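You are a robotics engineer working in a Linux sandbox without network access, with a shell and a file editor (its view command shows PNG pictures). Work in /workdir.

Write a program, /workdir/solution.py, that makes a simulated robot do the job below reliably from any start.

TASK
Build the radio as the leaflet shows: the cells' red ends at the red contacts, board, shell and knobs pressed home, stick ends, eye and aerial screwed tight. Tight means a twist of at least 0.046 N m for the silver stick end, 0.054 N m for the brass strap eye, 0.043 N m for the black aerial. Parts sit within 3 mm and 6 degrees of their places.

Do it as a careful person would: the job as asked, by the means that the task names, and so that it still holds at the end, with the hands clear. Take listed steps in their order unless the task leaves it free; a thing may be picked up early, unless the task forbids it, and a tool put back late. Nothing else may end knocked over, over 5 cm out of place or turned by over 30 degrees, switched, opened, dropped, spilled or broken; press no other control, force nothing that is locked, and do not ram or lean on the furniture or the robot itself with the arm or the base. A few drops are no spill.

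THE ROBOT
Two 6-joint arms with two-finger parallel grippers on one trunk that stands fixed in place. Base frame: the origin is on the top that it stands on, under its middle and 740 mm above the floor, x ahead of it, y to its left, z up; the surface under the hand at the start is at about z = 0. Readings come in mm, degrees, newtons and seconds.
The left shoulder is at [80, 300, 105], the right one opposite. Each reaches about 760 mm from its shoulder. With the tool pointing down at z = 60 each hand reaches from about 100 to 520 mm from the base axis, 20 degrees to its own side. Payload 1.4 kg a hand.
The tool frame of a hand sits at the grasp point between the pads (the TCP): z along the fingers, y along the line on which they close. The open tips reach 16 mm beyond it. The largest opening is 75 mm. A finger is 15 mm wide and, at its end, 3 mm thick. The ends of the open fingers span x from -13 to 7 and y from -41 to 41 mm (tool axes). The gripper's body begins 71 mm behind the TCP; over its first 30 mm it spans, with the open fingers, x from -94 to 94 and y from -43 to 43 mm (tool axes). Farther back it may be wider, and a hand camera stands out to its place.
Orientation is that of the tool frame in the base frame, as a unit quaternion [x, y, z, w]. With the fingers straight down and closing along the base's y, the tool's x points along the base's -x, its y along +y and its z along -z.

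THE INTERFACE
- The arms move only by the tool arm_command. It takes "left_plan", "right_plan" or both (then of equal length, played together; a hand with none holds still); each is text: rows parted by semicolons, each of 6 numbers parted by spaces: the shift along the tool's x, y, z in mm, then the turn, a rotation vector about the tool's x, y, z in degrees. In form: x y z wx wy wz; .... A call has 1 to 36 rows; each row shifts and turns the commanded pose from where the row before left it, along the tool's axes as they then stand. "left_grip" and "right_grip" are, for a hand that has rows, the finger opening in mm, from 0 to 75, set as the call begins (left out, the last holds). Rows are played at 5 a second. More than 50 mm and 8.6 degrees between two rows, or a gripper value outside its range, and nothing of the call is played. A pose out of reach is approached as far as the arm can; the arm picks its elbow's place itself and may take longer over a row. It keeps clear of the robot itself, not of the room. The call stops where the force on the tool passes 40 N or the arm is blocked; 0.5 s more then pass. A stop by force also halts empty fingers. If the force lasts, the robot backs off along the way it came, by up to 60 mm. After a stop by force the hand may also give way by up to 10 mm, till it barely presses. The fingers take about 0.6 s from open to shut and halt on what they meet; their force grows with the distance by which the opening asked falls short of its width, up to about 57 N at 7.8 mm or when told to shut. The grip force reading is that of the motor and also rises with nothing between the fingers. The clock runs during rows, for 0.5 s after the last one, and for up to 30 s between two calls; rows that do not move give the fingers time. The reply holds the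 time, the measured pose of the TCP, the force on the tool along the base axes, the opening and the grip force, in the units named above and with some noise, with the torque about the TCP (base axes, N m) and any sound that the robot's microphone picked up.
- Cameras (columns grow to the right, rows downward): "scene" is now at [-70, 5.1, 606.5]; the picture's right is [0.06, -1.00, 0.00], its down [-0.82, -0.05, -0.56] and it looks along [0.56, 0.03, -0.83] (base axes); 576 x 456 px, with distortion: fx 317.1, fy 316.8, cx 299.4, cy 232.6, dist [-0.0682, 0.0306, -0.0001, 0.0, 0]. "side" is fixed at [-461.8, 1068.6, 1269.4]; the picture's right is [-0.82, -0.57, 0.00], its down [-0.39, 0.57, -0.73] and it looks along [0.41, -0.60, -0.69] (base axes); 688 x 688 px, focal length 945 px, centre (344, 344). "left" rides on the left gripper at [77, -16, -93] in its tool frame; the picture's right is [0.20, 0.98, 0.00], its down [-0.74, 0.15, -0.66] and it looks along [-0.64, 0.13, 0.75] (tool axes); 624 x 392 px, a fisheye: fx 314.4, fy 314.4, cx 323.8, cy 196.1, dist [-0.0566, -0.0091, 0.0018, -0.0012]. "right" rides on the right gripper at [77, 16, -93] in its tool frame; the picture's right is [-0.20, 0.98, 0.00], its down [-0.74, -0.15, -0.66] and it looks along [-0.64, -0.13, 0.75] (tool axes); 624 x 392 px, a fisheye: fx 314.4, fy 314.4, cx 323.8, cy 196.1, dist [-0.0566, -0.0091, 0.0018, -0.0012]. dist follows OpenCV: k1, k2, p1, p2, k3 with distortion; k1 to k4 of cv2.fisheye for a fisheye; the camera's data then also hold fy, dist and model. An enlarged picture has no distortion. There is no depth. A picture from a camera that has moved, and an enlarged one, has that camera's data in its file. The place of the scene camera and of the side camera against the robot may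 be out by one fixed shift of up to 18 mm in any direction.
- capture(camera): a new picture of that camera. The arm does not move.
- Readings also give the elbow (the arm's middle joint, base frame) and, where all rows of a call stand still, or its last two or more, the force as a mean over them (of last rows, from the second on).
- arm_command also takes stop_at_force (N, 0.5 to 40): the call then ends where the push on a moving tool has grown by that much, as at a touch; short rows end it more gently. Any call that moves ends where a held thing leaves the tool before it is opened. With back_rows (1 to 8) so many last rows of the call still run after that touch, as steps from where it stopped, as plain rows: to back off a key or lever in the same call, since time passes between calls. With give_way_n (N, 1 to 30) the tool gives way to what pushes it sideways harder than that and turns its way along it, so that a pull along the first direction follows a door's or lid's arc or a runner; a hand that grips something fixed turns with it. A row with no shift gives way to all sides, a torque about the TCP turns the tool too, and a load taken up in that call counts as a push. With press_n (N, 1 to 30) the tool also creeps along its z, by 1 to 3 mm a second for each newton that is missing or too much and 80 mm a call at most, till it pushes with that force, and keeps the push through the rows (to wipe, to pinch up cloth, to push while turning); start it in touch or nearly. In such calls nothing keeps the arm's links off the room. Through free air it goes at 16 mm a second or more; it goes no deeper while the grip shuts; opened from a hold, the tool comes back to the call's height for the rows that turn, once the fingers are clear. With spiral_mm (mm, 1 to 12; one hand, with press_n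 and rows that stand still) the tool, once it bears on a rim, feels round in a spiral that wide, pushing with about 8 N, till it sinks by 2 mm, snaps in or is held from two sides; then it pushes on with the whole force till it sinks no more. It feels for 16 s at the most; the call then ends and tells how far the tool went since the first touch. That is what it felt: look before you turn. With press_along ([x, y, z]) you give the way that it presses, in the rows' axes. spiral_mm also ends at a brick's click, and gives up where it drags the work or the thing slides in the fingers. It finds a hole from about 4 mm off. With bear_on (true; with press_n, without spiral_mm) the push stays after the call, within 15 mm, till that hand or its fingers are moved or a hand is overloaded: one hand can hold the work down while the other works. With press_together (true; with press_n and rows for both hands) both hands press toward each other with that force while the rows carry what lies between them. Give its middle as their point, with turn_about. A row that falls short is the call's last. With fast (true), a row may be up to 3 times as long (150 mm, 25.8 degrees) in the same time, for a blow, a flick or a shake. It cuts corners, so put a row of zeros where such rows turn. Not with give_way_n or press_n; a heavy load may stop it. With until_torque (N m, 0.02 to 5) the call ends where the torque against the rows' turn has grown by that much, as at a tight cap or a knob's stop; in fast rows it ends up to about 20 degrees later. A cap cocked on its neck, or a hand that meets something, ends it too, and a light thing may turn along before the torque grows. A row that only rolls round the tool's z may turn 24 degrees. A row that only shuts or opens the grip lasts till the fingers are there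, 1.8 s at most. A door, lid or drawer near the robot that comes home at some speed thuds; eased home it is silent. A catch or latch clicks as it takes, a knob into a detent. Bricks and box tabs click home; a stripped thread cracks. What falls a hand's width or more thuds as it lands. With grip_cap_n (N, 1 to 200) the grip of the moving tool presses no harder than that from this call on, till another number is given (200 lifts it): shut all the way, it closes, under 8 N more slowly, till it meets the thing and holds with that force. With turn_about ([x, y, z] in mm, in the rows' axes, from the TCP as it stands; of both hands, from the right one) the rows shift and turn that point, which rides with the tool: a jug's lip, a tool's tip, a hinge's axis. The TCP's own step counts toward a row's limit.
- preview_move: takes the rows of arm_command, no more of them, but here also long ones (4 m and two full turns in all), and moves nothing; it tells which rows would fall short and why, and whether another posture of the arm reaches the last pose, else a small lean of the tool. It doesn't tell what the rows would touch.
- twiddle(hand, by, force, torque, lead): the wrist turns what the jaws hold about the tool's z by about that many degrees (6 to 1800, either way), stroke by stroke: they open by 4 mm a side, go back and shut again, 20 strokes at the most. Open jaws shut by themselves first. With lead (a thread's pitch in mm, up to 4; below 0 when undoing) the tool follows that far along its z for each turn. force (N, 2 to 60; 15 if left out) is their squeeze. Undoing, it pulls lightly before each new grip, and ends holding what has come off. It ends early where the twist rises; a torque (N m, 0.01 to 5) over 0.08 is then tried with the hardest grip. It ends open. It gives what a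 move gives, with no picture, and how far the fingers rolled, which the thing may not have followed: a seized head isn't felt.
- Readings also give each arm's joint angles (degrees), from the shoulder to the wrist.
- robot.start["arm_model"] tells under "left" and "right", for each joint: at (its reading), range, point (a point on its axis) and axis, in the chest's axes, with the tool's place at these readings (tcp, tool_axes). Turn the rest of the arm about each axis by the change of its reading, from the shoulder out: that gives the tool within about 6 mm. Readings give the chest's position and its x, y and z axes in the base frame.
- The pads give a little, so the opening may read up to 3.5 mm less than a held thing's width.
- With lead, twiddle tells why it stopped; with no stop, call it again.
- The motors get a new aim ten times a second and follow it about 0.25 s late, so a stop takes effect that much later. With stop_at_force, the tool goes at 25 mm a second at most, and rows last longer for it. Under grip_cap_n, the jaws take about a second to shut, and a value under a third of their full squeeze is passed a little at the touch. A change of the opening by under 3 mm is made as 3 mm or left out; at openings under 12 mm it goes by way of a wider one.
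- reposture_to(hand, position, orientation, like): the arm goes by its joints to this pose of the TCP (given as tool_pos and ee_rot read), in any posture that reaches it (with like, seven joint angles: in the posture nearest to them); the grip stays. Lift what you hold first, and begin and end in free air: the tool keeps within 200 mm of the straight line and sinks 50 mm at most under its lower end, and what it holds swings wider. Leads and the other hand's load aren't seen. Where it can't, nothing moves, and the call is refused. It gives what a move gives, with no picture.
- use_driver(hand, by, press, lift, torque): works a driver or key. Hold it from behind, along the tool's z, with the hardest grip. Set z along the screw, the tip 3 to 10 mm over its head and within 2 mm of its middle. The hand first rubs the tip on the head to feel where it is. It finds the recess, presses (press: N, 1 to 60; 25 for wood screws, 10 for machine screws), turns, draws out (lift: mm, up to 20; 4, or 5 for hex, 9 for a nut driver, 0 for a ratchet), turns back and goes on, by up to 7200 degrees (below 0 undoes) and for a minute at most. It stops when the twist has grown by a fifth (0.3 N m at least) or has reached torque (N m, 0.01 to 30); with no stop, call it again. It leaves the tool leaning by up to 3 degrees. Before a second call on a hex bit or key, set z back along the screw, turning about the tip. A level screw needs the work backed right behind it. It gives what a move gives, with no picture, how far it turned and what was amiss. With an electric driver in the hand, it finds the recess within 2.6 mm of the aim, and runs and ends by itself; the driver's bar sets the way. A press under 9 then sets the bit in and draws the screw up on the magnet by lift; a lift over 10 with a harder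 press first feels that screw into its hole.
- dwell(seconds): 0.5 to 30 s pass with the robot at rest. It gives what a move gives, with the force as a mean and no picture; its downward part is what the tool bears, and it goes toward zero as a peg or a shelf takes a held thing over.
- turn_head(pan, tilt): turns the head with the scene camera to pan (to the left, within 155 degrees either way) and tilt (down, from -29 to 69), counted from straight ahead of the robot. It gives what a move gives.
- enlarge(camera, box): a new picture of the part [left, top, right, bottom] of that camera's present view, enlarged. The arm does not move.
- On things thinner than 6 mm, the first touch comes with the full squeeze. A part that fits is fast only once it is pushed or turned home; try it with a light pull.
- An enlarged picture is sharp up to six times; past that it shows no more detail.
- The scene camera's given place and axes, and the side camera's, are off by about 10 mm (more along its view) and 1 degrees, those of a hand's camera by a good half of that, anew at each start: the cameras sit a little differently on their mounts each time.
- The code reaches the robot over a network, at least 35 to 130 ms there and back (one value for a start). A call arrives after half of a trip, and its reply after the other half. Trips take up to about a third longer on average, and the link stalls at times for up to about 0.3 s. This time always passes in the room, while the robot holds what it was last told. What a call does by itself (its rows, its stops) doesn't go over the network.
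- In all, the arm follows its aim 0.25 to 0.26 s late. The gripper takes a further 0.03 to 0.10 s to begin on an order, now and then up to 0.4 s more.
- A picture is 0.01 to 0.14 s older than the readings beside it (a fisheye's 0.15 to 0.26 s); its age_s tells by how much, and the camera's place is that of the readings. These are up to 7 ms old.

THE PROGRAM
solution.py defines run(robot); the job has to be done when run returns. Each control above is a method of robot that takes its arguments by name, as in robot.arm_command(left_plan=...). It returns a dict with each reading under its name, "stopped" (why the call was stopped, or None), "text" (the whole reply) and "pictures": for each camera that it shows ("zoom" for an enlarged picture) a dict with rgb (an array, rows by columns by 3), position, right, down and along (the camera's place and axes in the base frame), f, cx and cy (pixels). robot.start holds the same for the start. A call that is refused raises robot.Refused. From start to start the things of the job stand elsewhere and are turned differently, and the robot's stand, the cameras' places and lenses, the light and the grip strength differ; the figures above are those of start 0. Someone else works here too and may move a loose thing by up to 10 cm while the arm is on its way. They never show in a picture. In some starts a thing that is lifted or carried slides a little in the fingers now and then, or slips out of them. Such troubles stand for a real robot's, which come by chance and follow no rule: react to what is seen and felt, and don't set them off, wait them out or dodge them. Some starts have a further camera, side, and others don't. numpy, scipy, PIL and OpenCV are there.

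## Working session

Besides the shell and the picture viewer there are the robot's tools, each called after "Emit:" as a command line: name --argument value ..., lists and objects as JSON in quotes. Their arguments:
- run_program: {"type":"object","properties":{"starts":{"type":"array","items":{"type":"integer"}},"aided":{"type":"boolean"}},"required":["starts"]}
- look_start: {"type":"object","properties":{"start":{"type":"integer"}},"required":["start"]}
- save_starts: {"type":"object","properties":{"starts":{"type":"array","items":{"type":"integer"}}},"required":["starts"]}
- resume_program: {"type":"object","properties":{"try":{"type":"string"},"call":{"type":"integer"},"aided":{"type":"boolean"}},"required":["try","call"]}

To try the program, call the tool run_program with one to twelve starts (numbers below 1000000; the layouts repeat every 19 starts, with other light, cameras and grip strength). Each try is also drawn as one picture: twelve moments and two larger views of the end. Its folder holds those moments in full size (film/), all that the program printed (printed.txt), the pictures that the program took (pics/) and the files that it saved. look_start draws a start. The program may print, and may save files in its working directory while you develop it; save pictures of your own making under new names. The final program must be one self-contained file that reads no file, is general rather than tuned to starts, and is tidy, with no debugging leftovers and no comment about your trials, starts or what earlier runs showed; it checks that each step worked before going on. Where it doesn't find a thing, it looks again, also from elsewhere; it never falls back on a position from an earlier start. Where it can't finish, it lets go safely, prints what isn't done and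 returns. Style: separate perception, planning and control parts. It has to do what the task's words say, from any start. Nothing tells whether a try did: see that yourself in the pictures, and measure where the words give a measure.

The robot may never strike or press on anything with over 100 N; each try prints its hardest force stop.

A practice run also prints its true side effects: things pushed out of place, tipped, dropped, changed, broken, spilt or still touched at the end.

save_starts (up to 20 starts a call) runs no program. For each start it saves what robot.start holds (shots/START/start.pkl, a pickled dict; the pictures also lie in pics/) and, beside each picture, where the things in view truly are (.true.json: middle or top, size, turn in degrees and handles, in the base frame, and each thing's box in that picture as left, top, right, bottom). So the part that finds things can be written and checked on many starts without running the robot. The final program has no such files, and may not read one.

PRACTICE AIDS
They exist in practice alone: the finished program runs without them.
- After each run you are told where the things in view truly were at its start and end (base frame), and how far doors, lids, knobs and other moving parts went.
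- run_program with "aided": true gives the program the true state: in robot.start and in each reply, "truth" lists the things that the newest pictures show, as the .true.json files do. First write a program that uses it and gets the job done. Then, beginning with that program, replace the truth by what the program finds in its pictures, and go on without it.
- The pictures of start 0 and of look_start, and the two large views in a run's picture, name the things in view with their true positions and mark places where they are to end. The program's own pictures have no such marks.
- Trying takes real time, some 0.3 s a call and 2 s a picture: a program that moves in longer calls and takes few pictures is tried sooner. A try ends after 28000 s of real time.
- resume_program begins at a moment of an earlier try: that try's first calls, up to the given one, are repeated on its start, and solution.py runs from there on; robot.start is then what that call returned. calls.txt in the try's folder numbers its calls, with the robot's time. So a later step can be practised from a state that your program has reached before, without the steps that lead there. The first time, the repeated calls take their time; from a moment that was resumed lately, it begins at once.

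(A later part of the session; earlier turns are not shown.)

View /workdir/runs/028_start140/film.png

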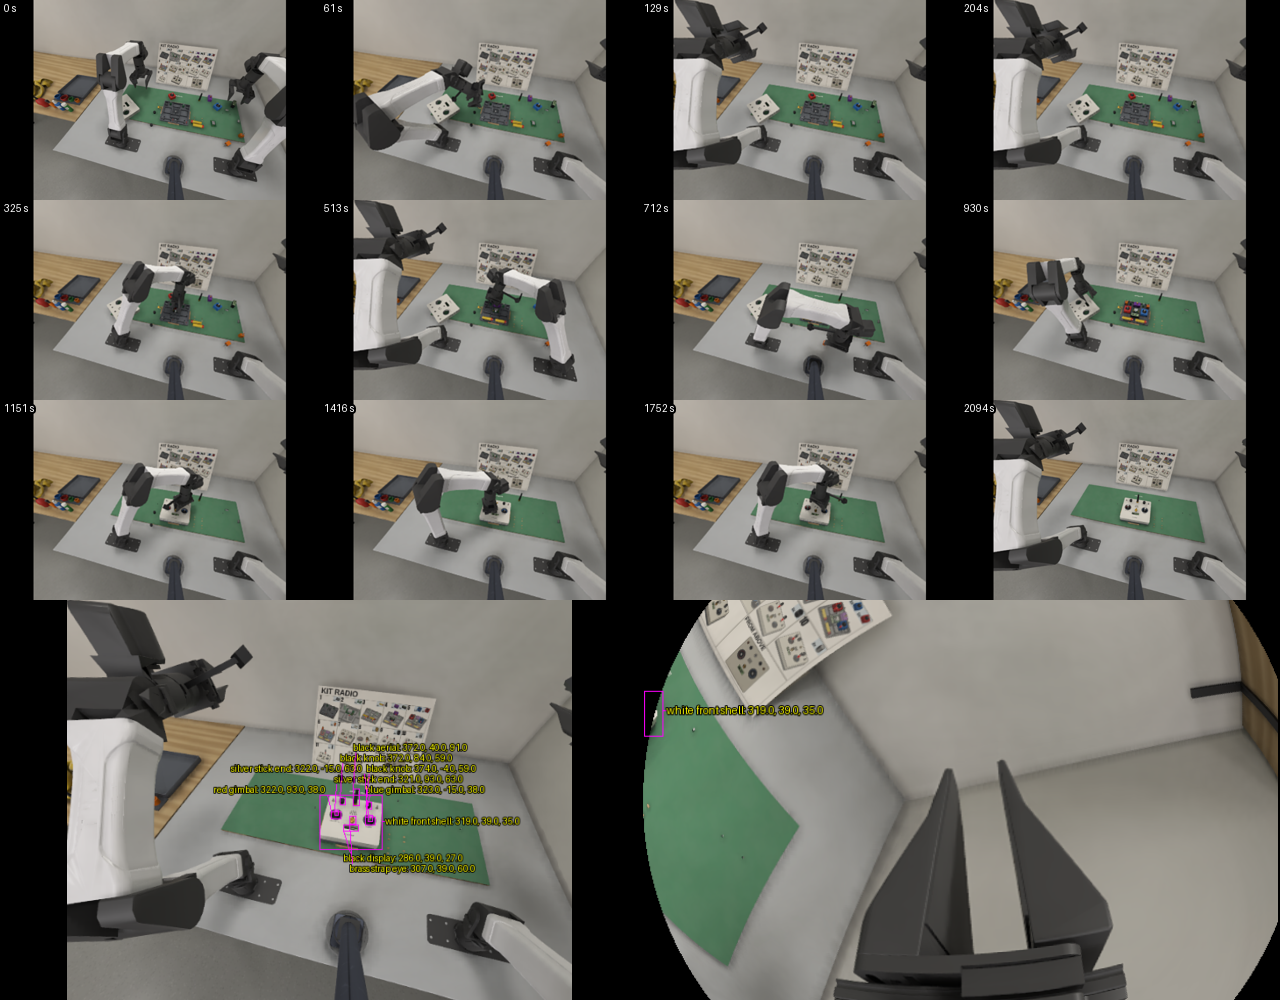

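```bash
cd /workdir && W=200 dev/tr.sh 028_start140 624 760 | grep -v "held " | head -120; grep -n "JIG\b" src/*.py | head; sed -n '/^JIG/,/^$/p' src/c_parts.py | head -20
```

```text
[ 625 983.9] saw front shell 0.55 [399.5 350.7 21.6] up [-0.01 -0. 1. ] vs truth [-0.2 0.9 0.6]
[ 625 983.9] leg left slant 0 last True cost -1.2 take [400. 291. 44.] put [252. 43. 55.] q [ 3. 25. 92. 60. 90. -0.]
[ 625 983.9] take front shell
[ 627 988.6] . l arm_com 9 {'stop_at_force': 15} [398.51 290.86 45.8 ] F [0.7, -0.4, 0.7] w 48.0 0.0 
[ 630 991.8] . l arm_com 1 {'grip_cap_n': 45.0, 'left_grip': 0.0} [401.5 292.11 42.62] F [-3.2, -0.4, 0.4] w 36.8 41.6 
[ 632 993.4] insert 0
[ 632 993.4] carry_over 0
[ 633 998.3] aim 0
[ 634 998.3] radio seen off by [0. 0. 0.] [0. 0. 0.] NOFIT
[ 634 998.3] MISS front shell [-4.45 0.61 45.55] [-0.01 0.5 0.84]
[ 635 1000.8] . l arm_com 7 {'stop_at_force': 15} [253.55 42.56 76.59] F [-0.4, -1.2, -0.6] w 36.8 41.2 
[ 636 1000.8] radio seen off by [0. 0. 0.] [0. 0. 0.] NOFIT
[ 636 1000.8] MISS front shell [ 0.59 -1.98 22.85] [-0.25 0.12 0.13]
[ 637 1002.8] . l arm_com 5 {'stop_at_force': 15} [253.93 45.23 62.37] F [-0.3, -1.4, -0.7] w 36.8 41.6 
[ 638 1002.8] radio seen off by [ 0.15 -0.67 -0.01] [-0.08 0.03 -0.17] 
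[ 638 1002.8] MISS front shell [0.96 0.98 8.55] [ 0.08 -0.22 -0.31]
[ 641 1005.3] radio seen off by [-0.27 2.33 0.81] [-0.08 0.37 -0.55] 
[ 641 1005.3] MISS front shell [ 0.95 -4.24 7.85] [-0.34 -0.28 -0.17]
[ 645 1008.7] radio seen off by [ 0.59 -0.63 0.37] [0.02 0.09 0.04] 
[ 645 1008.7] MISS front shell [ 1.16 1.4 10.43] [-0.17 -0.27 -0.53]
[ 649 1012.2] radio seen off by [0.71 2.25 0.93] [-0.02 0.34 -0.48] 
[ 649 1012.2] MISS front shell [ 0.27 -4.25 8.2 ] [-0.47 -0.58 -0.26]
[ 652 1014.7] radio seen off by [0.43 2.04 0.58] [-0.11 0.18 -0.56] 
[ 652 1014.7] MISS front shell [ 1.07 -0.2 7.79] [-0.21 -0.49 0.1 ]
[ 657 1019.1] radio seen off by [ 0.99 -1.47 0.28] [0.03 0.06 0.19] 
[ 657 1019.1] MISS front shell [ 0.58 2.05 11.19] [-0.13 -0.3 -0.79]
[ 658 1020.8] . l arm_com 3 {'stop_at_force': 15} [252.65 41.41 64.97] F [-1.1, 2.8, -1.7] w 36.8 41.2 
[ 659 1020.8] radio seen off by [1.22 2.15 0.21] [-0.05 -0.12 0.04] 
[ 659 1020.8] MISS front shell [-0.02 -4.53 11.45] [ 0.01 -0.11 -0.21]
[ 664 1025.3] radio seen off by [-0.03 0.27 -0.62] [-0.13 0.15 -0.21] 
[ 664 1025.3] MISS front shell [1.65 1.52 8.77] [0.71 0.84 0.09]
[ 668 1028.7] radio seen off by [-0.36 2.63 0.62] [-0.06 0.57 -0.58] 
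[ 668 1028.7] MISS front shell [ 1.42 -4.25 7.59] [0.34 0.54 0.02]
[ 672 1032.0] radio seen off by [0. 0. 0.] [0. 0. 0.] NOFIT
[ 672 1032.0] MISS front shell [ 0.64 1.48 11.32] [ 0.8 0.6 -0.61]
[ 675 1034.4] radio seen off by [-0.55 2.15 0.56] [-0.14 0.14 -1.14] 
[ 675 1034.4] MISS front shell [ 1.82 -3.33 8.76] [0.66 0.5 0.4 ]
[ 678 1037.0] radio seen off by [1.7 1.4 0.39] [-0.03 -0.02 0.01] 
[ 678 1037.0] MISS front shell [-2.55 0.04 6.9 ] [ 1.26 0.96 -0.87]
[ 683 1041.4] radio seen off by [ 0.86 -0.7 1.03] [-0.06 0.1 -0.24] 
[ 683 1041.4] MISS front shell [1.21 0.71 9.32] [ 0.27 0.52 -0.44]
[ 683 1041.4] enter
[ 684 1044.4] . l arm_com 9 {'stop_at_force': 6} [254.18 45.53 58.5 ] F [-1.1, 1.8, -1.2] w 36.8 41.3 
[ 685 1044.4] radio seen off by [1.94 1.57 1.42] [-0.11 -0.12 -0.2 ] 
[ 685 1044.4] MISS front shell [0.65 0.31 3.24] [ 0.62 -0.07 -0.2 ]
[ 685 1044.4] fasten 0
[ 687 1047.7] STEP front shell 0
[ 687 1047.7] finish front shell
[ 687 1047.7] push_down front shell
[ 689 1051.1] . l arm_com 6 {'stop_at_force': 15} [327.86 47.01 72.76] F [3.0, -2.1, 0.5] w 0.0 0.0 
[ 690 1053.6] . l arm_com 9 {'stop_at_force': 6} [327.88 44.77 62.93] F [0.7, -0.3, 2.4] w 0.0 0.1 stopped in row 9 (left hand): the force on the tool changed by as much as was asked; the commanded po
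[ 690 1053.6] press_home
[ 691 1055.5] . l arm_com 6 {'press_n': 10} [328.49 45.47 61.5 ] F [0.0, -1.8, 11.0] w 0.0 0.0 
[ 692 1057.3] . l arm_com 6 {'press_n': 16} [328.61 46.08 60.59] F [0.5, -1.9, 17.3] w 0.0 0.0 
[ 693 1059.1] . l arm_com 6 {'press_n': 23} [328.23 46.01 58.86] F [-2.4, -0.8, 21.7] w 0.0 0.0 heard: snap
[ 694 1060.8] . l arm_com 6 {'press_n': 1.5} [328.23 45.68 61.22] F [-3.6, 1.9, 3.4] w 0.0 0.0 
[ 695 1062.6] STEP strap eye 0
[ 695 1062.6] line_up strap eye 0
[ 695 1062.6] leg left slant 90 last False cost 49.9 take [326. 161. 29.] put [396. 422. 28.] q [ 22. 6. 121. 50. 90. 106.]
[ 697 1071.9] saw strap eye 0.67 [324.9 155.7 16. ] up [ 0.58 0.82 -0. ] vs truth [-0.8 0.3 0. ]
[ 697 1071.9] leg left slant 90 last False cost 40.9 take [325. 162. 29.] put [396. 422. 28.] q [ 22. 6. 121. 50. 91. 107.]
[ 697 1071.9] take strap eye
[ 699 1079.9] . l arm_com 9 {'stop_at_force': 15} [325.15 161.07 27.17] F [-0.9, 0.0, 0.9] w 26.0 0.1 
[ 702 1083.0] . l arm_com 1 {'grip_cap_n': 45.0, 'left_grip': 0.0} [325.19 162.93 28.91] F [0.2, -0.5, 0.1] w 14.8 42.1 
[ 704 1084.6] set_down 0
[ 708 1091.8] . l arm_com 5 {'stop_at_force': 15} [395. 422.07 29.03] F [-0.4, -0.8, 3.0] w 14.8 42.3 
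[ 710 1094.6] line_up strap eye 0
[ 710 1094.6] leg left slant 45 last False cost 28.3 take [383. 418. 27.] put [323. 320. 29.] q [-19. -8. 145. -5. 91. -2.]
[ 712 1100.5] saw strap eye 0.55 [389.6 422.3 16.7] up [0.55 0.84 0.01] vs truth [1.2 2.5 0.7]
[ 712 1100.5] leg left slant 45 last False cost 24.2 take [386. 421. 27.] put [322. 319. 27.] q [-20. -7. 144. -5. 91. -2.]
[ 712 1100.5] take strap eye
[ 714 1108.3] . l arm_com 9 {'stop_at_force': 15} [385.13 418.59 27.67] F [-2.0, -0.8, 0.2] w 25.8 0.1 
[ 716 1110.7] . l arm_com 1 {'grip_cap_n': 45.0, 'left_grip': 0.0} [387.7 422.14 28.29] F [-0.5, -0.4, 0.3] w 14.8 42.4 
[ 718 1112.3] set_down 0
[ 722 1120.5] . l arm_com 4 {'stop_at_force': 15} [321.67 318.9 27.01] F [0.1, -0.4, 3.4] w 14.8 42.6 
[ 724 1123.6] line_up strap eye 0
[ 724 1123.6] leg left slant 0 last True cost 5.5 take [319. 308. 27.] put [300. 43. 64.] q [ 0. 9. 118. 50. 90. -3.]
[ 726 1127.6] saw strap eye 0.53 [321.2 311.5 20.4] up [-0. -0. 1.] vs truth [ 0.2 1. -0.6]
[ 726 1127.6] leg left slant 0 last True cost 2.5 take [321. 312. 27.] put [300. 43. 64.] q [ -1. 10. 117. 50. 90. -4.]
[ 726 1127.6] take strap eye
[ 728 1132.5] . l arm_com 9 {'stop_at_force': 15} [320.91 313.21 28.78] F [-0.1, -0.7, 0.6] w 25.8 0.0 
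[ 731 1135.6] . l arm_com 1 {'grip_cap_n': 45.0, 'left_grip': 0.0} [320.44 311.25 24.9 ] F [-2.6, 0.0, 2.2] w 14.5 43.6 
[ 733 1137.4] insert 0
[ 733 1137.4] carry_over 0
[ 734 1140.9] aim 0
[ 735 1140.9] radio seen off by [1.37 1.8 0.71] [ 0.02 -0. 0.09] 
[ 735 1140.9] MISS strap eye [-2.16 -2.91 31.92] [0.31 0.04 0. ]
[ 736 1143.3] . l arm_com 7 {'stop_at_force': 15} [300.8 46.19 75.62] F [-2.2, 1.3, -1.7] w 14.5 42.9 
[ 737 1143.3] radio seen off by [0.2 0.8 0.85] [-0.02 0.06 -0.19] 
[ 737 1143.3] MISS strap eye [-0.12 1.3 13.04] [ 0.48 0.04 -0. ]
[ 741 1146.8] radio seen off by [-0.05 0.82 0.7 ] [-0.11 0. -0.28] 
[ 741 1146.8] MISS strap eye [ 1.41 -0.55 10.88] [ 0.31 -0.19 -0. ]
[ 743 1148.2] radio seen off by [0.2 0.77 0.67] [-0.04 0.02 -0.22] 
[ 743 1148.2] MISS strap eye [ 0.62 -0.68 10.87] [ 0.31 -0.22 -0. ]
[ 743 1148.2] enter
[ 744 1151.0] . l arm_com 10 {'stop_at_force': 6} [300.46 44.12 63.92] F [-3.5, 4.1, -1.3] w 14.5 43.7 stopped in row 9 (left hand): the force on the tool changed by as much as was asked; the commande
[ 745 1151.0] radio seen off by [0.27 1.19 0.78] [-0.22 0.13 -0.08] 
[ 745 1151.0] MISS strap eye [ 0.18 -0.32 1.37] [ 0.9 0.1 -0. ]
[ 745 1151.0] fasten 0
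[ 745 1151.0] start_thread
[ 746 1155.0] . l arm_com 15 {'until_torque': 0.14, 'press_n': 4} [300.48 45.42 63.28] F [0.8, -3.2, 6.1] M [0.11, 0.06, 0.04] roll -112.6 w 14.5 43.2 
[ 746 1155.0] twist 120 False
[ 747 1156.8] . l arm_com 6 {'press_n': 1.5} [300.58 45.51 63.27] F [-0.5, -1.8, 4.1] w 14.5 43.7 
[ 748 1157.8] tighten strap eye
[ 750 1165.7] . l arm_com 1 {'grip_cap_n': 60.0, 'left_grip': 0.0} [300.85 45.98 62.96] F [2.0, -2.2, 1.2] w 14.8 59.9 
[ 751 1172.2] . l arm_com 30 {'until_torque': 0.14} [299.89 45.29 62.86] F [0.2, -2.8, 0.5] M [0.0, 0.03, 0.05] roll -113.2 w 14.8 60.4 
[ 751 1172.2] twist 239 False
[ 754 1180.9] . l arm_com 1 {'grip_cap_n': 60.0, 'left_grip': 0.0} [301. 46.07 66.77] F [-2.5, 2.5, 0.4] w 15.0 60.3 
[ 755 1187.5] . l arm_com 30 {'until_torque': 0.14} [299.87 45.86 66.25] F [0.9, -2.6, 2.3] M [0.01, 0.02, 0.04] roll -113.3 w 15.0 60.3 
[ 755 1187.5] twist 239 False
[ 758 1196.5] . l arm_com 1 {'grip_cap_n': 60.0, 'left_grip': 0.0} [300.53 45.8 65.05] F [-1.5, 0.5, -0.1] w 14.5 60.5 
[ 759 1203.0] . l arm_com 30 {'until_torque': 0.14} [300.03 45.89 64.51] F [0.8, -1.8, 0.1] M [-0.06, -0.09, 0.05] roll -113.5 w 14.5 59.5 
[ 759 1203.0] twist 239 False
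src/c_parts.py:223:JIG, BACK, MAST = jig_shape(), back_shape(), mast_shape()
src/c_parts.py:226:MAT = Shape(3.0).rectangle(np.r_[MAT_CENTRE, 0], MAT_SIZE).block(MAT_CENTRE, MAT_SIZE, -MAT_TOP, 0).add(JIG)
src/g_map.py:131:        known = [(BACK, self.radio), (JIG, self.radio), self.leaflet] + [(part.kind.shape, part.T) for part in self.placed()]
JIG, BACK, MAST = jig_shape(), back_shape(), mast_shape()
MAST_RIM = Shape(2.0).arc(45 * Z, 50, -120, 120)  # of the round foot of the scene camera's mast
ARM_FOOT = Shape().block(O, (72, 202), 0, 8).lathe(O, [(0, 45), (150, 45)])
MAT = Shape(3.0).rectangle(np.r_[MAT_CENTRE, 0], MAT_SIZE).block(MAT_CENTRE, MAT_SIZE, -MAT_TOP, 0).add(JIG)
PERCH = Shape().block(O, (190, 166), 0, 16)  # the back shell, as it bears a front shell that has not gone home
WALLS = Shape().block((710, 0), (200, 2000), 0, 2000)
LEAFLET, LEAFLET_STAND = leaflet_shape(430)
LEAFLET_PLACE = pose((0, 222, -MAT_TOP))  # it stands no nearer than this
BOARD = Kind('main board', board_shape(), (42, 32, 0, 3), 1, [Z, -Z], [Hold((0, -2.5, 9), tuple(X), 24, 4.5)],
             seats((0, 14, 9)), 'press', 6, crown=(0, -2.5, 14))
CELL = Kind('cell', cell_shape(), (18, 18, -32.5, 32.5), 0, [X, Z, -Z], [Hold((0, 0, 0), None, 18, 4)],
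            seats((-41.8, -60, 14.5), (42.2, -60, 14.5), R=rot_y(90)), 'set', 13, spare=3.5)
MODULE = Kind('radio module', module_shape(), (44, 26, 0, 25), 2, [Z, X, Y], box_holds((44, 26), 17, 5),
              seats((0, 55, 4)), 'set', 8)
DISPLAY = Kind('display', display_shape(), (54, 20, 0, 28), 1, [Z, Y, -Y, -Z, X, -X], box_holds((54, 20), 18, 5),
               seats((0, -33, 4)), 'set', 8)
RED_GIMBAL = Kind('red gimbal', gimbal_shape('red'), (42, 42, 0, 25), 4, [Z, X], box_holds((42, 42), 17, 5),
                  seats((-54, 4, 4)), 'set', 8)
BLUE_GIMBAL = Kind('blue gimbal', gimbal_shape('blue'), (42, 42, 0, 25), 4, [Z, X], box_holds((42, 42), 17, 5),
                   seats((54, 4, 4)), 'set', 8)
```

```bash
cd /workdir && cat src/c_parts.py
```

```text
# ======================================================================
# Shapes: the kit and the hand
#
# The radio's frame lies on the mat under the middle of the back shell,
# x to the right and y away from the robot. A part's frame lies in the
# middle of its underside, z up as it is built in.
# ======================================================================

O = (0, 0)
MAT_TOP = 8.0
MAT_CENTRE, MAT_SIZE = (0, 40), (840, 300)
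THREAD_LENGTH, THREAD_TURN = 2.6, 1080.0


def jig_shape():
    """The fixed marks of the mat: lettering, the strips round the back shell, pegs, corners and cradles."""
    jig = Shape(3.0).block((4, 150), (72, 12), -1, 0)
    for side in (-1, 1):
        jig.box((side * 93.9, 0), (6, 60), 0, 4.8).box((0, side * 81.8), (70, 6), 0, 4.8)
    for peg in [(-135, 45), (150, 140), (310, 65), (360, 65)]:
        jig.block(peg, (3.5, 3.5), 0, 7)
    for corner in itertools.product((-0.5, 0.5), repeat=2):
        jig.block(MAT_CENTRE + np.multiply(corner, np.subtract(MAT_SIZE, 6)), (6, 6), -MAT_TOP, 0)
    for cradle in itertools.product((126, 174), (-74, -56, -24, -6)):
        jig.block(cradle, (6, 4), 0, 4)
    return jig


def leaflet_shape(width):
    """The sheet with its panels, leaning back from the middle of its foot; its stand as a stair of blocks."""
    sheet, stand = Shape(3.0).rectangle([0, 148.5, 0], (420, 297)), Shape(3.0)
    for y in (8, 94, 181, 267):
        sheet.line((-202, y, 0), (202, y, 0))
    for x, low in [(-202, 8), (-121, 8), (-40, 94), (40, 8), (121, 94), (202, 8)]:
        sheet.line((x, low, 0), (x, 267, 0))
    for k in range(12):
        stand.block((0, 85 + 6.5 * k), (width, 176 - 13 * k), 0, 12 + 21.5 * (k + 1))
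    return Shape(3.0).add(sheet, pose(11 * Z, rot_x(59))), stand


def mast_shape():
    mast = Shape()
    for low, high, radius in ((0, 57, 51), (57, 85, 33)):
        mast.solid(np.vstack([z * Z + radius * circle(16) for z in (low, high)]))
    return mast.solid(np.vstack([85 * Z + 22 * circle(8), (-50, 0, 400) + 22 * circle(8)]))


def back_shape():
    back = Shape(1.5).block(O, (175, 151), 0, 4)
    back.paint('shell', [(x, y, 4) for x in (-65, -45, 45, 65) for y in (-36, -8, 16)])
    back.rectangle([0, 0, 12], (180, 156), 7.3).rectangle([0, 0, 12], (173.9, 149.9), 4.3)
    back.rectangle([0, 0, 0], (180, 156), 7.3)

    def pocket(xy, size):
        inner, wall = np.add(size, 0.87), 2.3
        for height, outline in [(4, inner), (10.8, inner), (4, inner + 2 * wall), (12, inner + 2 * wall)]:
            back.rectangle(np.r_[xy, height], outline)
        for k in range(4):
            a, b = inner / 2 if k % 2 == 0 else inner[::-1] / 2
            section = [(0, 0), (0, 10.8), (wall - 0.3, 12), (wall, 12), (wall, 0)]
            corners = np.array([(a + out, end * (b + wall), z) for out, z in section for end in (-1, 1)])
            back.solid(corners @ rot_z(90 * k).T + np.r_[xy, 0])

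    for side in (-1, 1):
        back.block((side * 88.5, 0), (3, 146), 0, 12).block((0, side * 76.5), (170, 3), 0, 12)
        for y in (38, -30):
            back.block((-side * 85.5, side * y), (2.4, 16), 0, 18)
        back.block((side * 27, 73.5), (12, 2.4), 0, 18)
        pocket((side * 54, 4), (42, 42))
        pocket((side * 73, 56), (16, 20))
        back.lathe((side * 44, 55), [(4, 6.95), (30, 6.95), (30, 4), (38.3, 4), (38.3, 3), (45.8, 3), (47, 2.27)],
                   (0, 1, 3, 6))
        back.lathe((side * 17, 25), [(9, 1.6), (14, 1.6), (15, 0.9)], (2,))
        back.box((side * 42, -60), (48, 8), 4, 5.5)
        for end in (-1, 1):
            back.box((side * 42 + end * 34.33, -60), (2.1, 9.8), 4, 17.8)
            for y in (-70.75, -49.25):
                back.box((side * 42 + end * 22, y), (5.8, 2.3), 4, 15.3)
    pocket((0, 55), (44, 26))
    pocket((0, -33), (54, 20))
    back.block((0, -73.5), (9, 2.4), 0, 18).box((0, 14), (39.9, 29.9), 4, 8.9)
    return back.lathe((0, -11), [(4, 4), (36, 4), (36, 2.5), (43.5, 2.5), (45, 1.5)], (1, 4))


def board_shape():
    board = Shape().rectangle([0, 0, 3], (42, 32), 2.2).rectangle([0, 0, 0], (42, 32), 2.2).block(O, (41.4, 31.4), 0, 3)
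    board.box((0, -2.5), (23.8, 16.8), 3, 14, 'silver').rectangle([0, 11, 4], (22.3, 4.1))
    board.paint('black', [(x, 11, 4) for x in (-9, -5.5, -2, 2, 5.5, 9)])
    for side in (-1, 1):
        board.arc([side * 17, 11, 3], 1.95)
        for y in (-12, -8, -4, 0):
            board.rectangle([side * 17, y, 3], (4.2, 2.2)).paint('brass', (side * 17, y, 3))
        board.paint('green', [(side * x, y, 3) for x, y in [(17, 5), (14, 6), (13, 14), (4, 14.5), (4, -14), (10, -14)]])
    return board.paint('green', [(x, y, 0) for x in (-12, 0, 12) for y in (-10, 0, 10)], -Z)


def cell_shape():
    cell = Shape(1.2).lathe(O, [(-32.5, 8.4), (-31.9, 9.05), (22, 9.05)], (0, 2), 'yellow')
    cell.lathe(O, [(22, 9.05), (30.9, 9.05), (31.5, 8.4)], (2,), 'red')
    return cell.lathe(O, [(31.5, 3.2), (32.5, 3.2)], (1,))


def module_shape():
    module = Shape().box(O, (43.7, 25.7), 0.15, 24.9, 'purple')
    return module.lathe(O, [(24.9, 4.25), (34.9, 4.25), (34.9, 3), (41.5, 3), (43, 2)], (0, 1, 4))


def display_shape():
    display = Shape().box(O, (53.7, 19.7), 0.15, 27.6, 'black', top=False).rectangle([0, 0, 28.3], (44.1, 15.1))
    for x, y, length, width in [(-11.9, 0, 15.1, 9.1), (9.3, 3, 20.4, 3.2), (5.8, -2.9, 13.3, 3.2)]:
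        display.rectangle([x, y, 28.3], (length, width))
    display.paint('black', [(x, y, 28.3) for x in (-17, -12, -7) for y in (-2.5, 0, 2.5)])
    return display.paint('screen', [(x, y, 28.3) for x in (14.5, 17, 19.5) for y in (-5, -2.5, 0)])


def gimbal_shape(colour):
    gimbal = Shape().box(O, (41.7, 41.7), 0.15, 25, colour)
    gimbal.lathe(O, [(25, 14), (29, 12.8), (32.3, 10.3), (35, 6.8), (36.2, 3.5)], (0,), 'black')
    return gimbal.lathe(O, [(36.2, 3.5), (37.4, 3.5), (37.4, 2.05), (45.4, 2.05), (47, 1.05)], (1, 4))


def switch_shape():
    switch = Shape().box(O, (15.7, 19.7), 0.15, 25.1, 'orange')
    return switch.lathe(O, [(25.1, 3.4), (33, 3.4), (33, 1.6), (45.6, 2.35), (48.1, 1.55)], (0, 1, 4))


def front_shape():
    front = Shape(1.5).rectangle([0, 0, 25], (180, 156), 7.4).rectangle([0, 0, 0], (180, 156), 7.4)
    front.rectangle([0, -33, 25], (45.8, 15.8)).arc([0, 55, 25], 5.8).arc([0, -11, 25], 5.1)
    front.paint('black', [(x, -33, 25) for x in (-15, -5, 5, 15)])
    for side in (-1, 1):
        front.arc([side * 54, 4, 25], 15.95).arc([side * 54, 4, 25], 20.8)
        front.arc([side * 73, 56, 25], 4.8).arc([side * 44, 55, 25], 5.3)
        front.paint('black', [side * 54, 4, 25] + 18.4 * circle(4))
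        front.paint('white', [(side * x, y, 25) for x in (28, 80) for y in (-68, -45, -18, 32, 70)])
    rounded = [(i * 82.6, j * 70.6, z) + 7.4 * out for i in (-1, 1) for j in (-1, 1) for z in (0, 25) for out in circle(16)]
    return front.solid(rounded)


def eye_shape():
    eye = Shape(0.8).lathe(O, [(0, 8), (9.9, 8), (11.1, 6.75)], (0, 1, 2), 'brass').arc([0, 0, 0], 2.8)
    return eye.add(Shape(0.8).hoop(np.zeros(3), 6.5, 1.45, 'brass'), pose((0, 0, 17), rot_x(90)))


def knob_shape():
    knob = Shape(0.8).lathe(O, [(0, 8.5), (14.8, 8.55), (16, 7.3)], (0, 1, 2), 'black').arc([0, 0, 0], 3.3)
    return knob.paint('black', 4 * circle(4) + 16 * Z).paint('black', 6 * circle(4), -Z)


def stick_end_shape():
    end = Shape(0.7).lathe(O, [(0, 6.03), (18.7, 6.05), (20, 4.8)], (0, 1, 2), 'silver')
    return end.arc([0, 0, 0], 2.3).paint('silver', 2.5 * circle(6) + 20 * Z).paint('silver', 4.2 * circle(6), -Z)


def aerial_shape():
    aerial = Shape(1.2).lathe(O, [(0, 7), (11.2, 7)], (0, 1), 'brass')
    return aerial.lathe(O, [(11.2, 6.2), (38.5, 6), (75.7, 4.2), (79, 2.8)], (3,), 'black')


@functools.lru_cache(maxsize=64)
def finger_shape(opening):
    """Both fingers in the tool's frame, as far as the hand's camera sees them."""
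    fingers = Shape(1.5)
    for side in (-1, 1):
        def at(x, y, z):
            return x - 0.6, side * (y + opening / 2 + 0.08), z - 1.3
        front = [at(6.5, 0, 16), at(6.75, 0, 0), at(7.3, 2.3, -40)]
        outer = [at(6.5, 2.77, 16), at(6.9, 7.4, -11.3), at(7.3, 18.9, -40)]
        back = [at(-5.4, 0, 16), at(-27.4, 0.6, -10), at(-44.4, 1.7, -30)]
        for chain in (front, outer, back, [outer[0], front[0], back[0]]):
            for a, b in zip(chain, chain[1:]):
                fingers.line(a, b)
        fingers.solid(front[:2] + outer[:2] + back[:2] + [at(-5.4, 1, 16)])
        fingers.solid(front[1:] + outer[1:] + back[1:] + [at(7.5, 30, -62), at(7.5, 3, -62), at(-80, 3, -62)])
    return fingers


@dataclass(frozen=True)
class Hold:
    """Two opposite faces of a part by which the fingers can take it."""
    centre: tuple   # the point between them, in the part's frame
    closing: tuple  # the direction across them; None for any direction across a round part
    width: float
    depth: float    # how far past the centre the fingertips go, coming from above


@dataclass(eq=False)
class Kind:
    name: str
    shape: Shape
    body: tuple     # the block by which it can be pinched at need: length, width, and the heights of its ends
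    symmetry: int   # it looks the same this many times in a turn about its z; 0 if it is round
    rests: list     # the directions of its own frame that can point up when it lies on the table
    holds: list
    seats: list     # its poses in the radio's frame
    fastening: str  # 'set', 'press' or 'screw'
    entry: float    # height above its seat at which it first can touch its guides
    torque: float = 0.0
    spare: float = 0.0   # it is let go this far above its seat, where the fingers have no room to go on
    skirt: float = 0.0   # it comes down so far around other things before it reaches its guides
    crown: tuple = None  # where the fingertips can press it home

    def __post_init__(self):
        self.corners = self.shape.corners()
        self.middle = (self.corners.min(axis=0) + self.corners.max(axis=0)) / 2
        self.radius = norm(self.corners - self.middle).max()
        self.spins = 0 if self.holds[0].closing is None else self.symmetry  # its symmetry to the fingers
        self.depth_error = 0.6 + 22 / self.radius  # of the distance that its size in a picture tells
        self.stop = THREAD_LENGTH if self.fastening == 'screw' else self.spare  # it slides down to this height
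        self.pushes = (7, 11, 16) if self.spins and self.fastening == 'set' else (6, 7, 9)  # N, to get it into its guides


def seats(*places, R=None):
    return [pose(place, R) for place in places]


def box_holds(size, height, depth):
    return [Hold((0, 0, height), tuple(axis), width, depth) for axis, width in zip((X, Y), size)]


JIG, BACK, MAST = jig_shape(), back_shape(), mast_shape()
MAST_RIM = Shape(2.0).arc(45 * Z, 50, -120, 120)  # of the round foot of the scene camera's mast
ARM_FOOT = Shape().block(O, (72, 202), 0, 8).lathe(O, [(0, 45), (150, 45)])
MAT = Shape(3.0).rectangle(np.r_[MAT_CENTRE, 0], MAT_SIZE).block(MAT_CENTRE, MAT_SIZE, -MAT_TOP, 0).add(JIG)
PERCH = Shape().block(O, (190, 166), 0, 16)  # the back shell, as it bears a front shell that has not gone home
WALLS = Shape().block((710, 0), (200, 2000), 0, 2000)
LEAFLET, LEAFLET_STAND = leaflet_shape(430)
LEAFLET_PLACE = pose((0, 222, -MAT_TOP))  # it stands no nearer than this
BOARD = Kind('main board', board_shape(), (42, 32, 0, 3), 1, [Z, -Z], [Hold((0, -2.5, 9), tuple(X), 24, 4.5)],
             seats((0, 14, 9)), 'press', 6, crown=(0, -2.5, 14))
CELL = Kind('cell', cell_shape(), (18, 18, -32.5, 32.5), 0, [X, Z, -Z], [Hold((0, 0, 0), None, 18, 4)],
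            seats((-41.8, -60, 14.5), (42.2, -60, 14.5), R=rot_y(90)), 'set', 13, spare=3.5)
MODULE = Kind('radio module', module_shape(), (44, 26, 0, 25), 2, [Z, X, Y], box_holds((44, 26), 17, 5),
              seats((0, 55, 4)), 'set', 8)
DISPLAY = Kind('display', display_shape(), (54, 20, 0, 28), 1, [Z, Y, -Y, -Z, X, -X], box_holds((54, 20), 18, 5),
               seats((0, -33, 4)), 'set', 8)
RED_GIMBAL = Kind('red gimbal', gimbal_shape('red'), (42, 42, 0, 25), 4, [Z, X], box_holds((42, 42), 17, 5),
                  seats((-54, 4, 4)), 'set', 8)
BLUE_GIMBAL = Kind('blue gimbal', gimbal_shape('blue'), (42, 42, 0, 25), 4, [Z, X], box_holds((42, 42), 17, 5),
                   seats((54, 4, 4)), 'set', 8)
SWITCH = Kind('switch', switch_shape(), (16, 20, 0, 25), 2, [Z, X, Y], box_holds((16, 20), 17, 5),
              seats((-73, 56, 4), (73, 56, 4)), 'set', 8)
FRONT = Kind('front shell', front_shape(), (180, 156, 0, 25), 1, [Z], [Hold((0, -59.25, 21), tuple(Y), 37.5, 3)],
             seats((0, 0, 12)), 'press', 6.5, spare=3, skirt=12, crown=(0, 15, 25))
EYE = Kind('strap eye', eye_shape(), (16, 16, 0, 11), 2, [Z, Y, X, X + Y, X - Y], [Hold((0, 0, 6), None, 16, 3.5)],
           seats((0, -11, 37)), 'screw', 8, 0.054)
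KNOB = Kind('knob', knob_shape(), (17, 17, 0, 16), 0, [Z, X, -Z], [Hold((0, 0, 8), None, 17, 4)],
            seats((-44, 55, 38.3), (44, 55, 38.3)), 'press', 8.7, crown=(0, 0, 16))
STICK_END = Kind('stick end', stick_end_shape(), (12, 12, 0, 20), 0, [Z, X, -Z], [Hold((0, 0, 12), None, 12, 6)],
                 seats((-54, 4, 43.3), (54, 4, 43.3)), 'screw', 7.7, 0.046)
AERIAL = Kind('aerial', aerial_shape(), (14, 14, 0, 11), 0, [Z, X], [Hold((0, 0, 7), None, 14, 4)],
              seats((0, 55, 38.9)), 'screw', 8.1, 0.043)
SEARCH_ORDER = [FRONT, RED_GIMBAL, BLUE_GIMBAL, MODULE, CELL, SWITCH, DISPLAY, AERIAL, KNOB, EYE, BOARD, STICK_END]
LEAFLET_ORDER = [BOARD, CELL, MODULE, DISPLAY, RED_GIMBAL, BLUE_GIMBAL, SWITCH, FRONT, EYE, KNOB, STICK_END, AERIAL]
```

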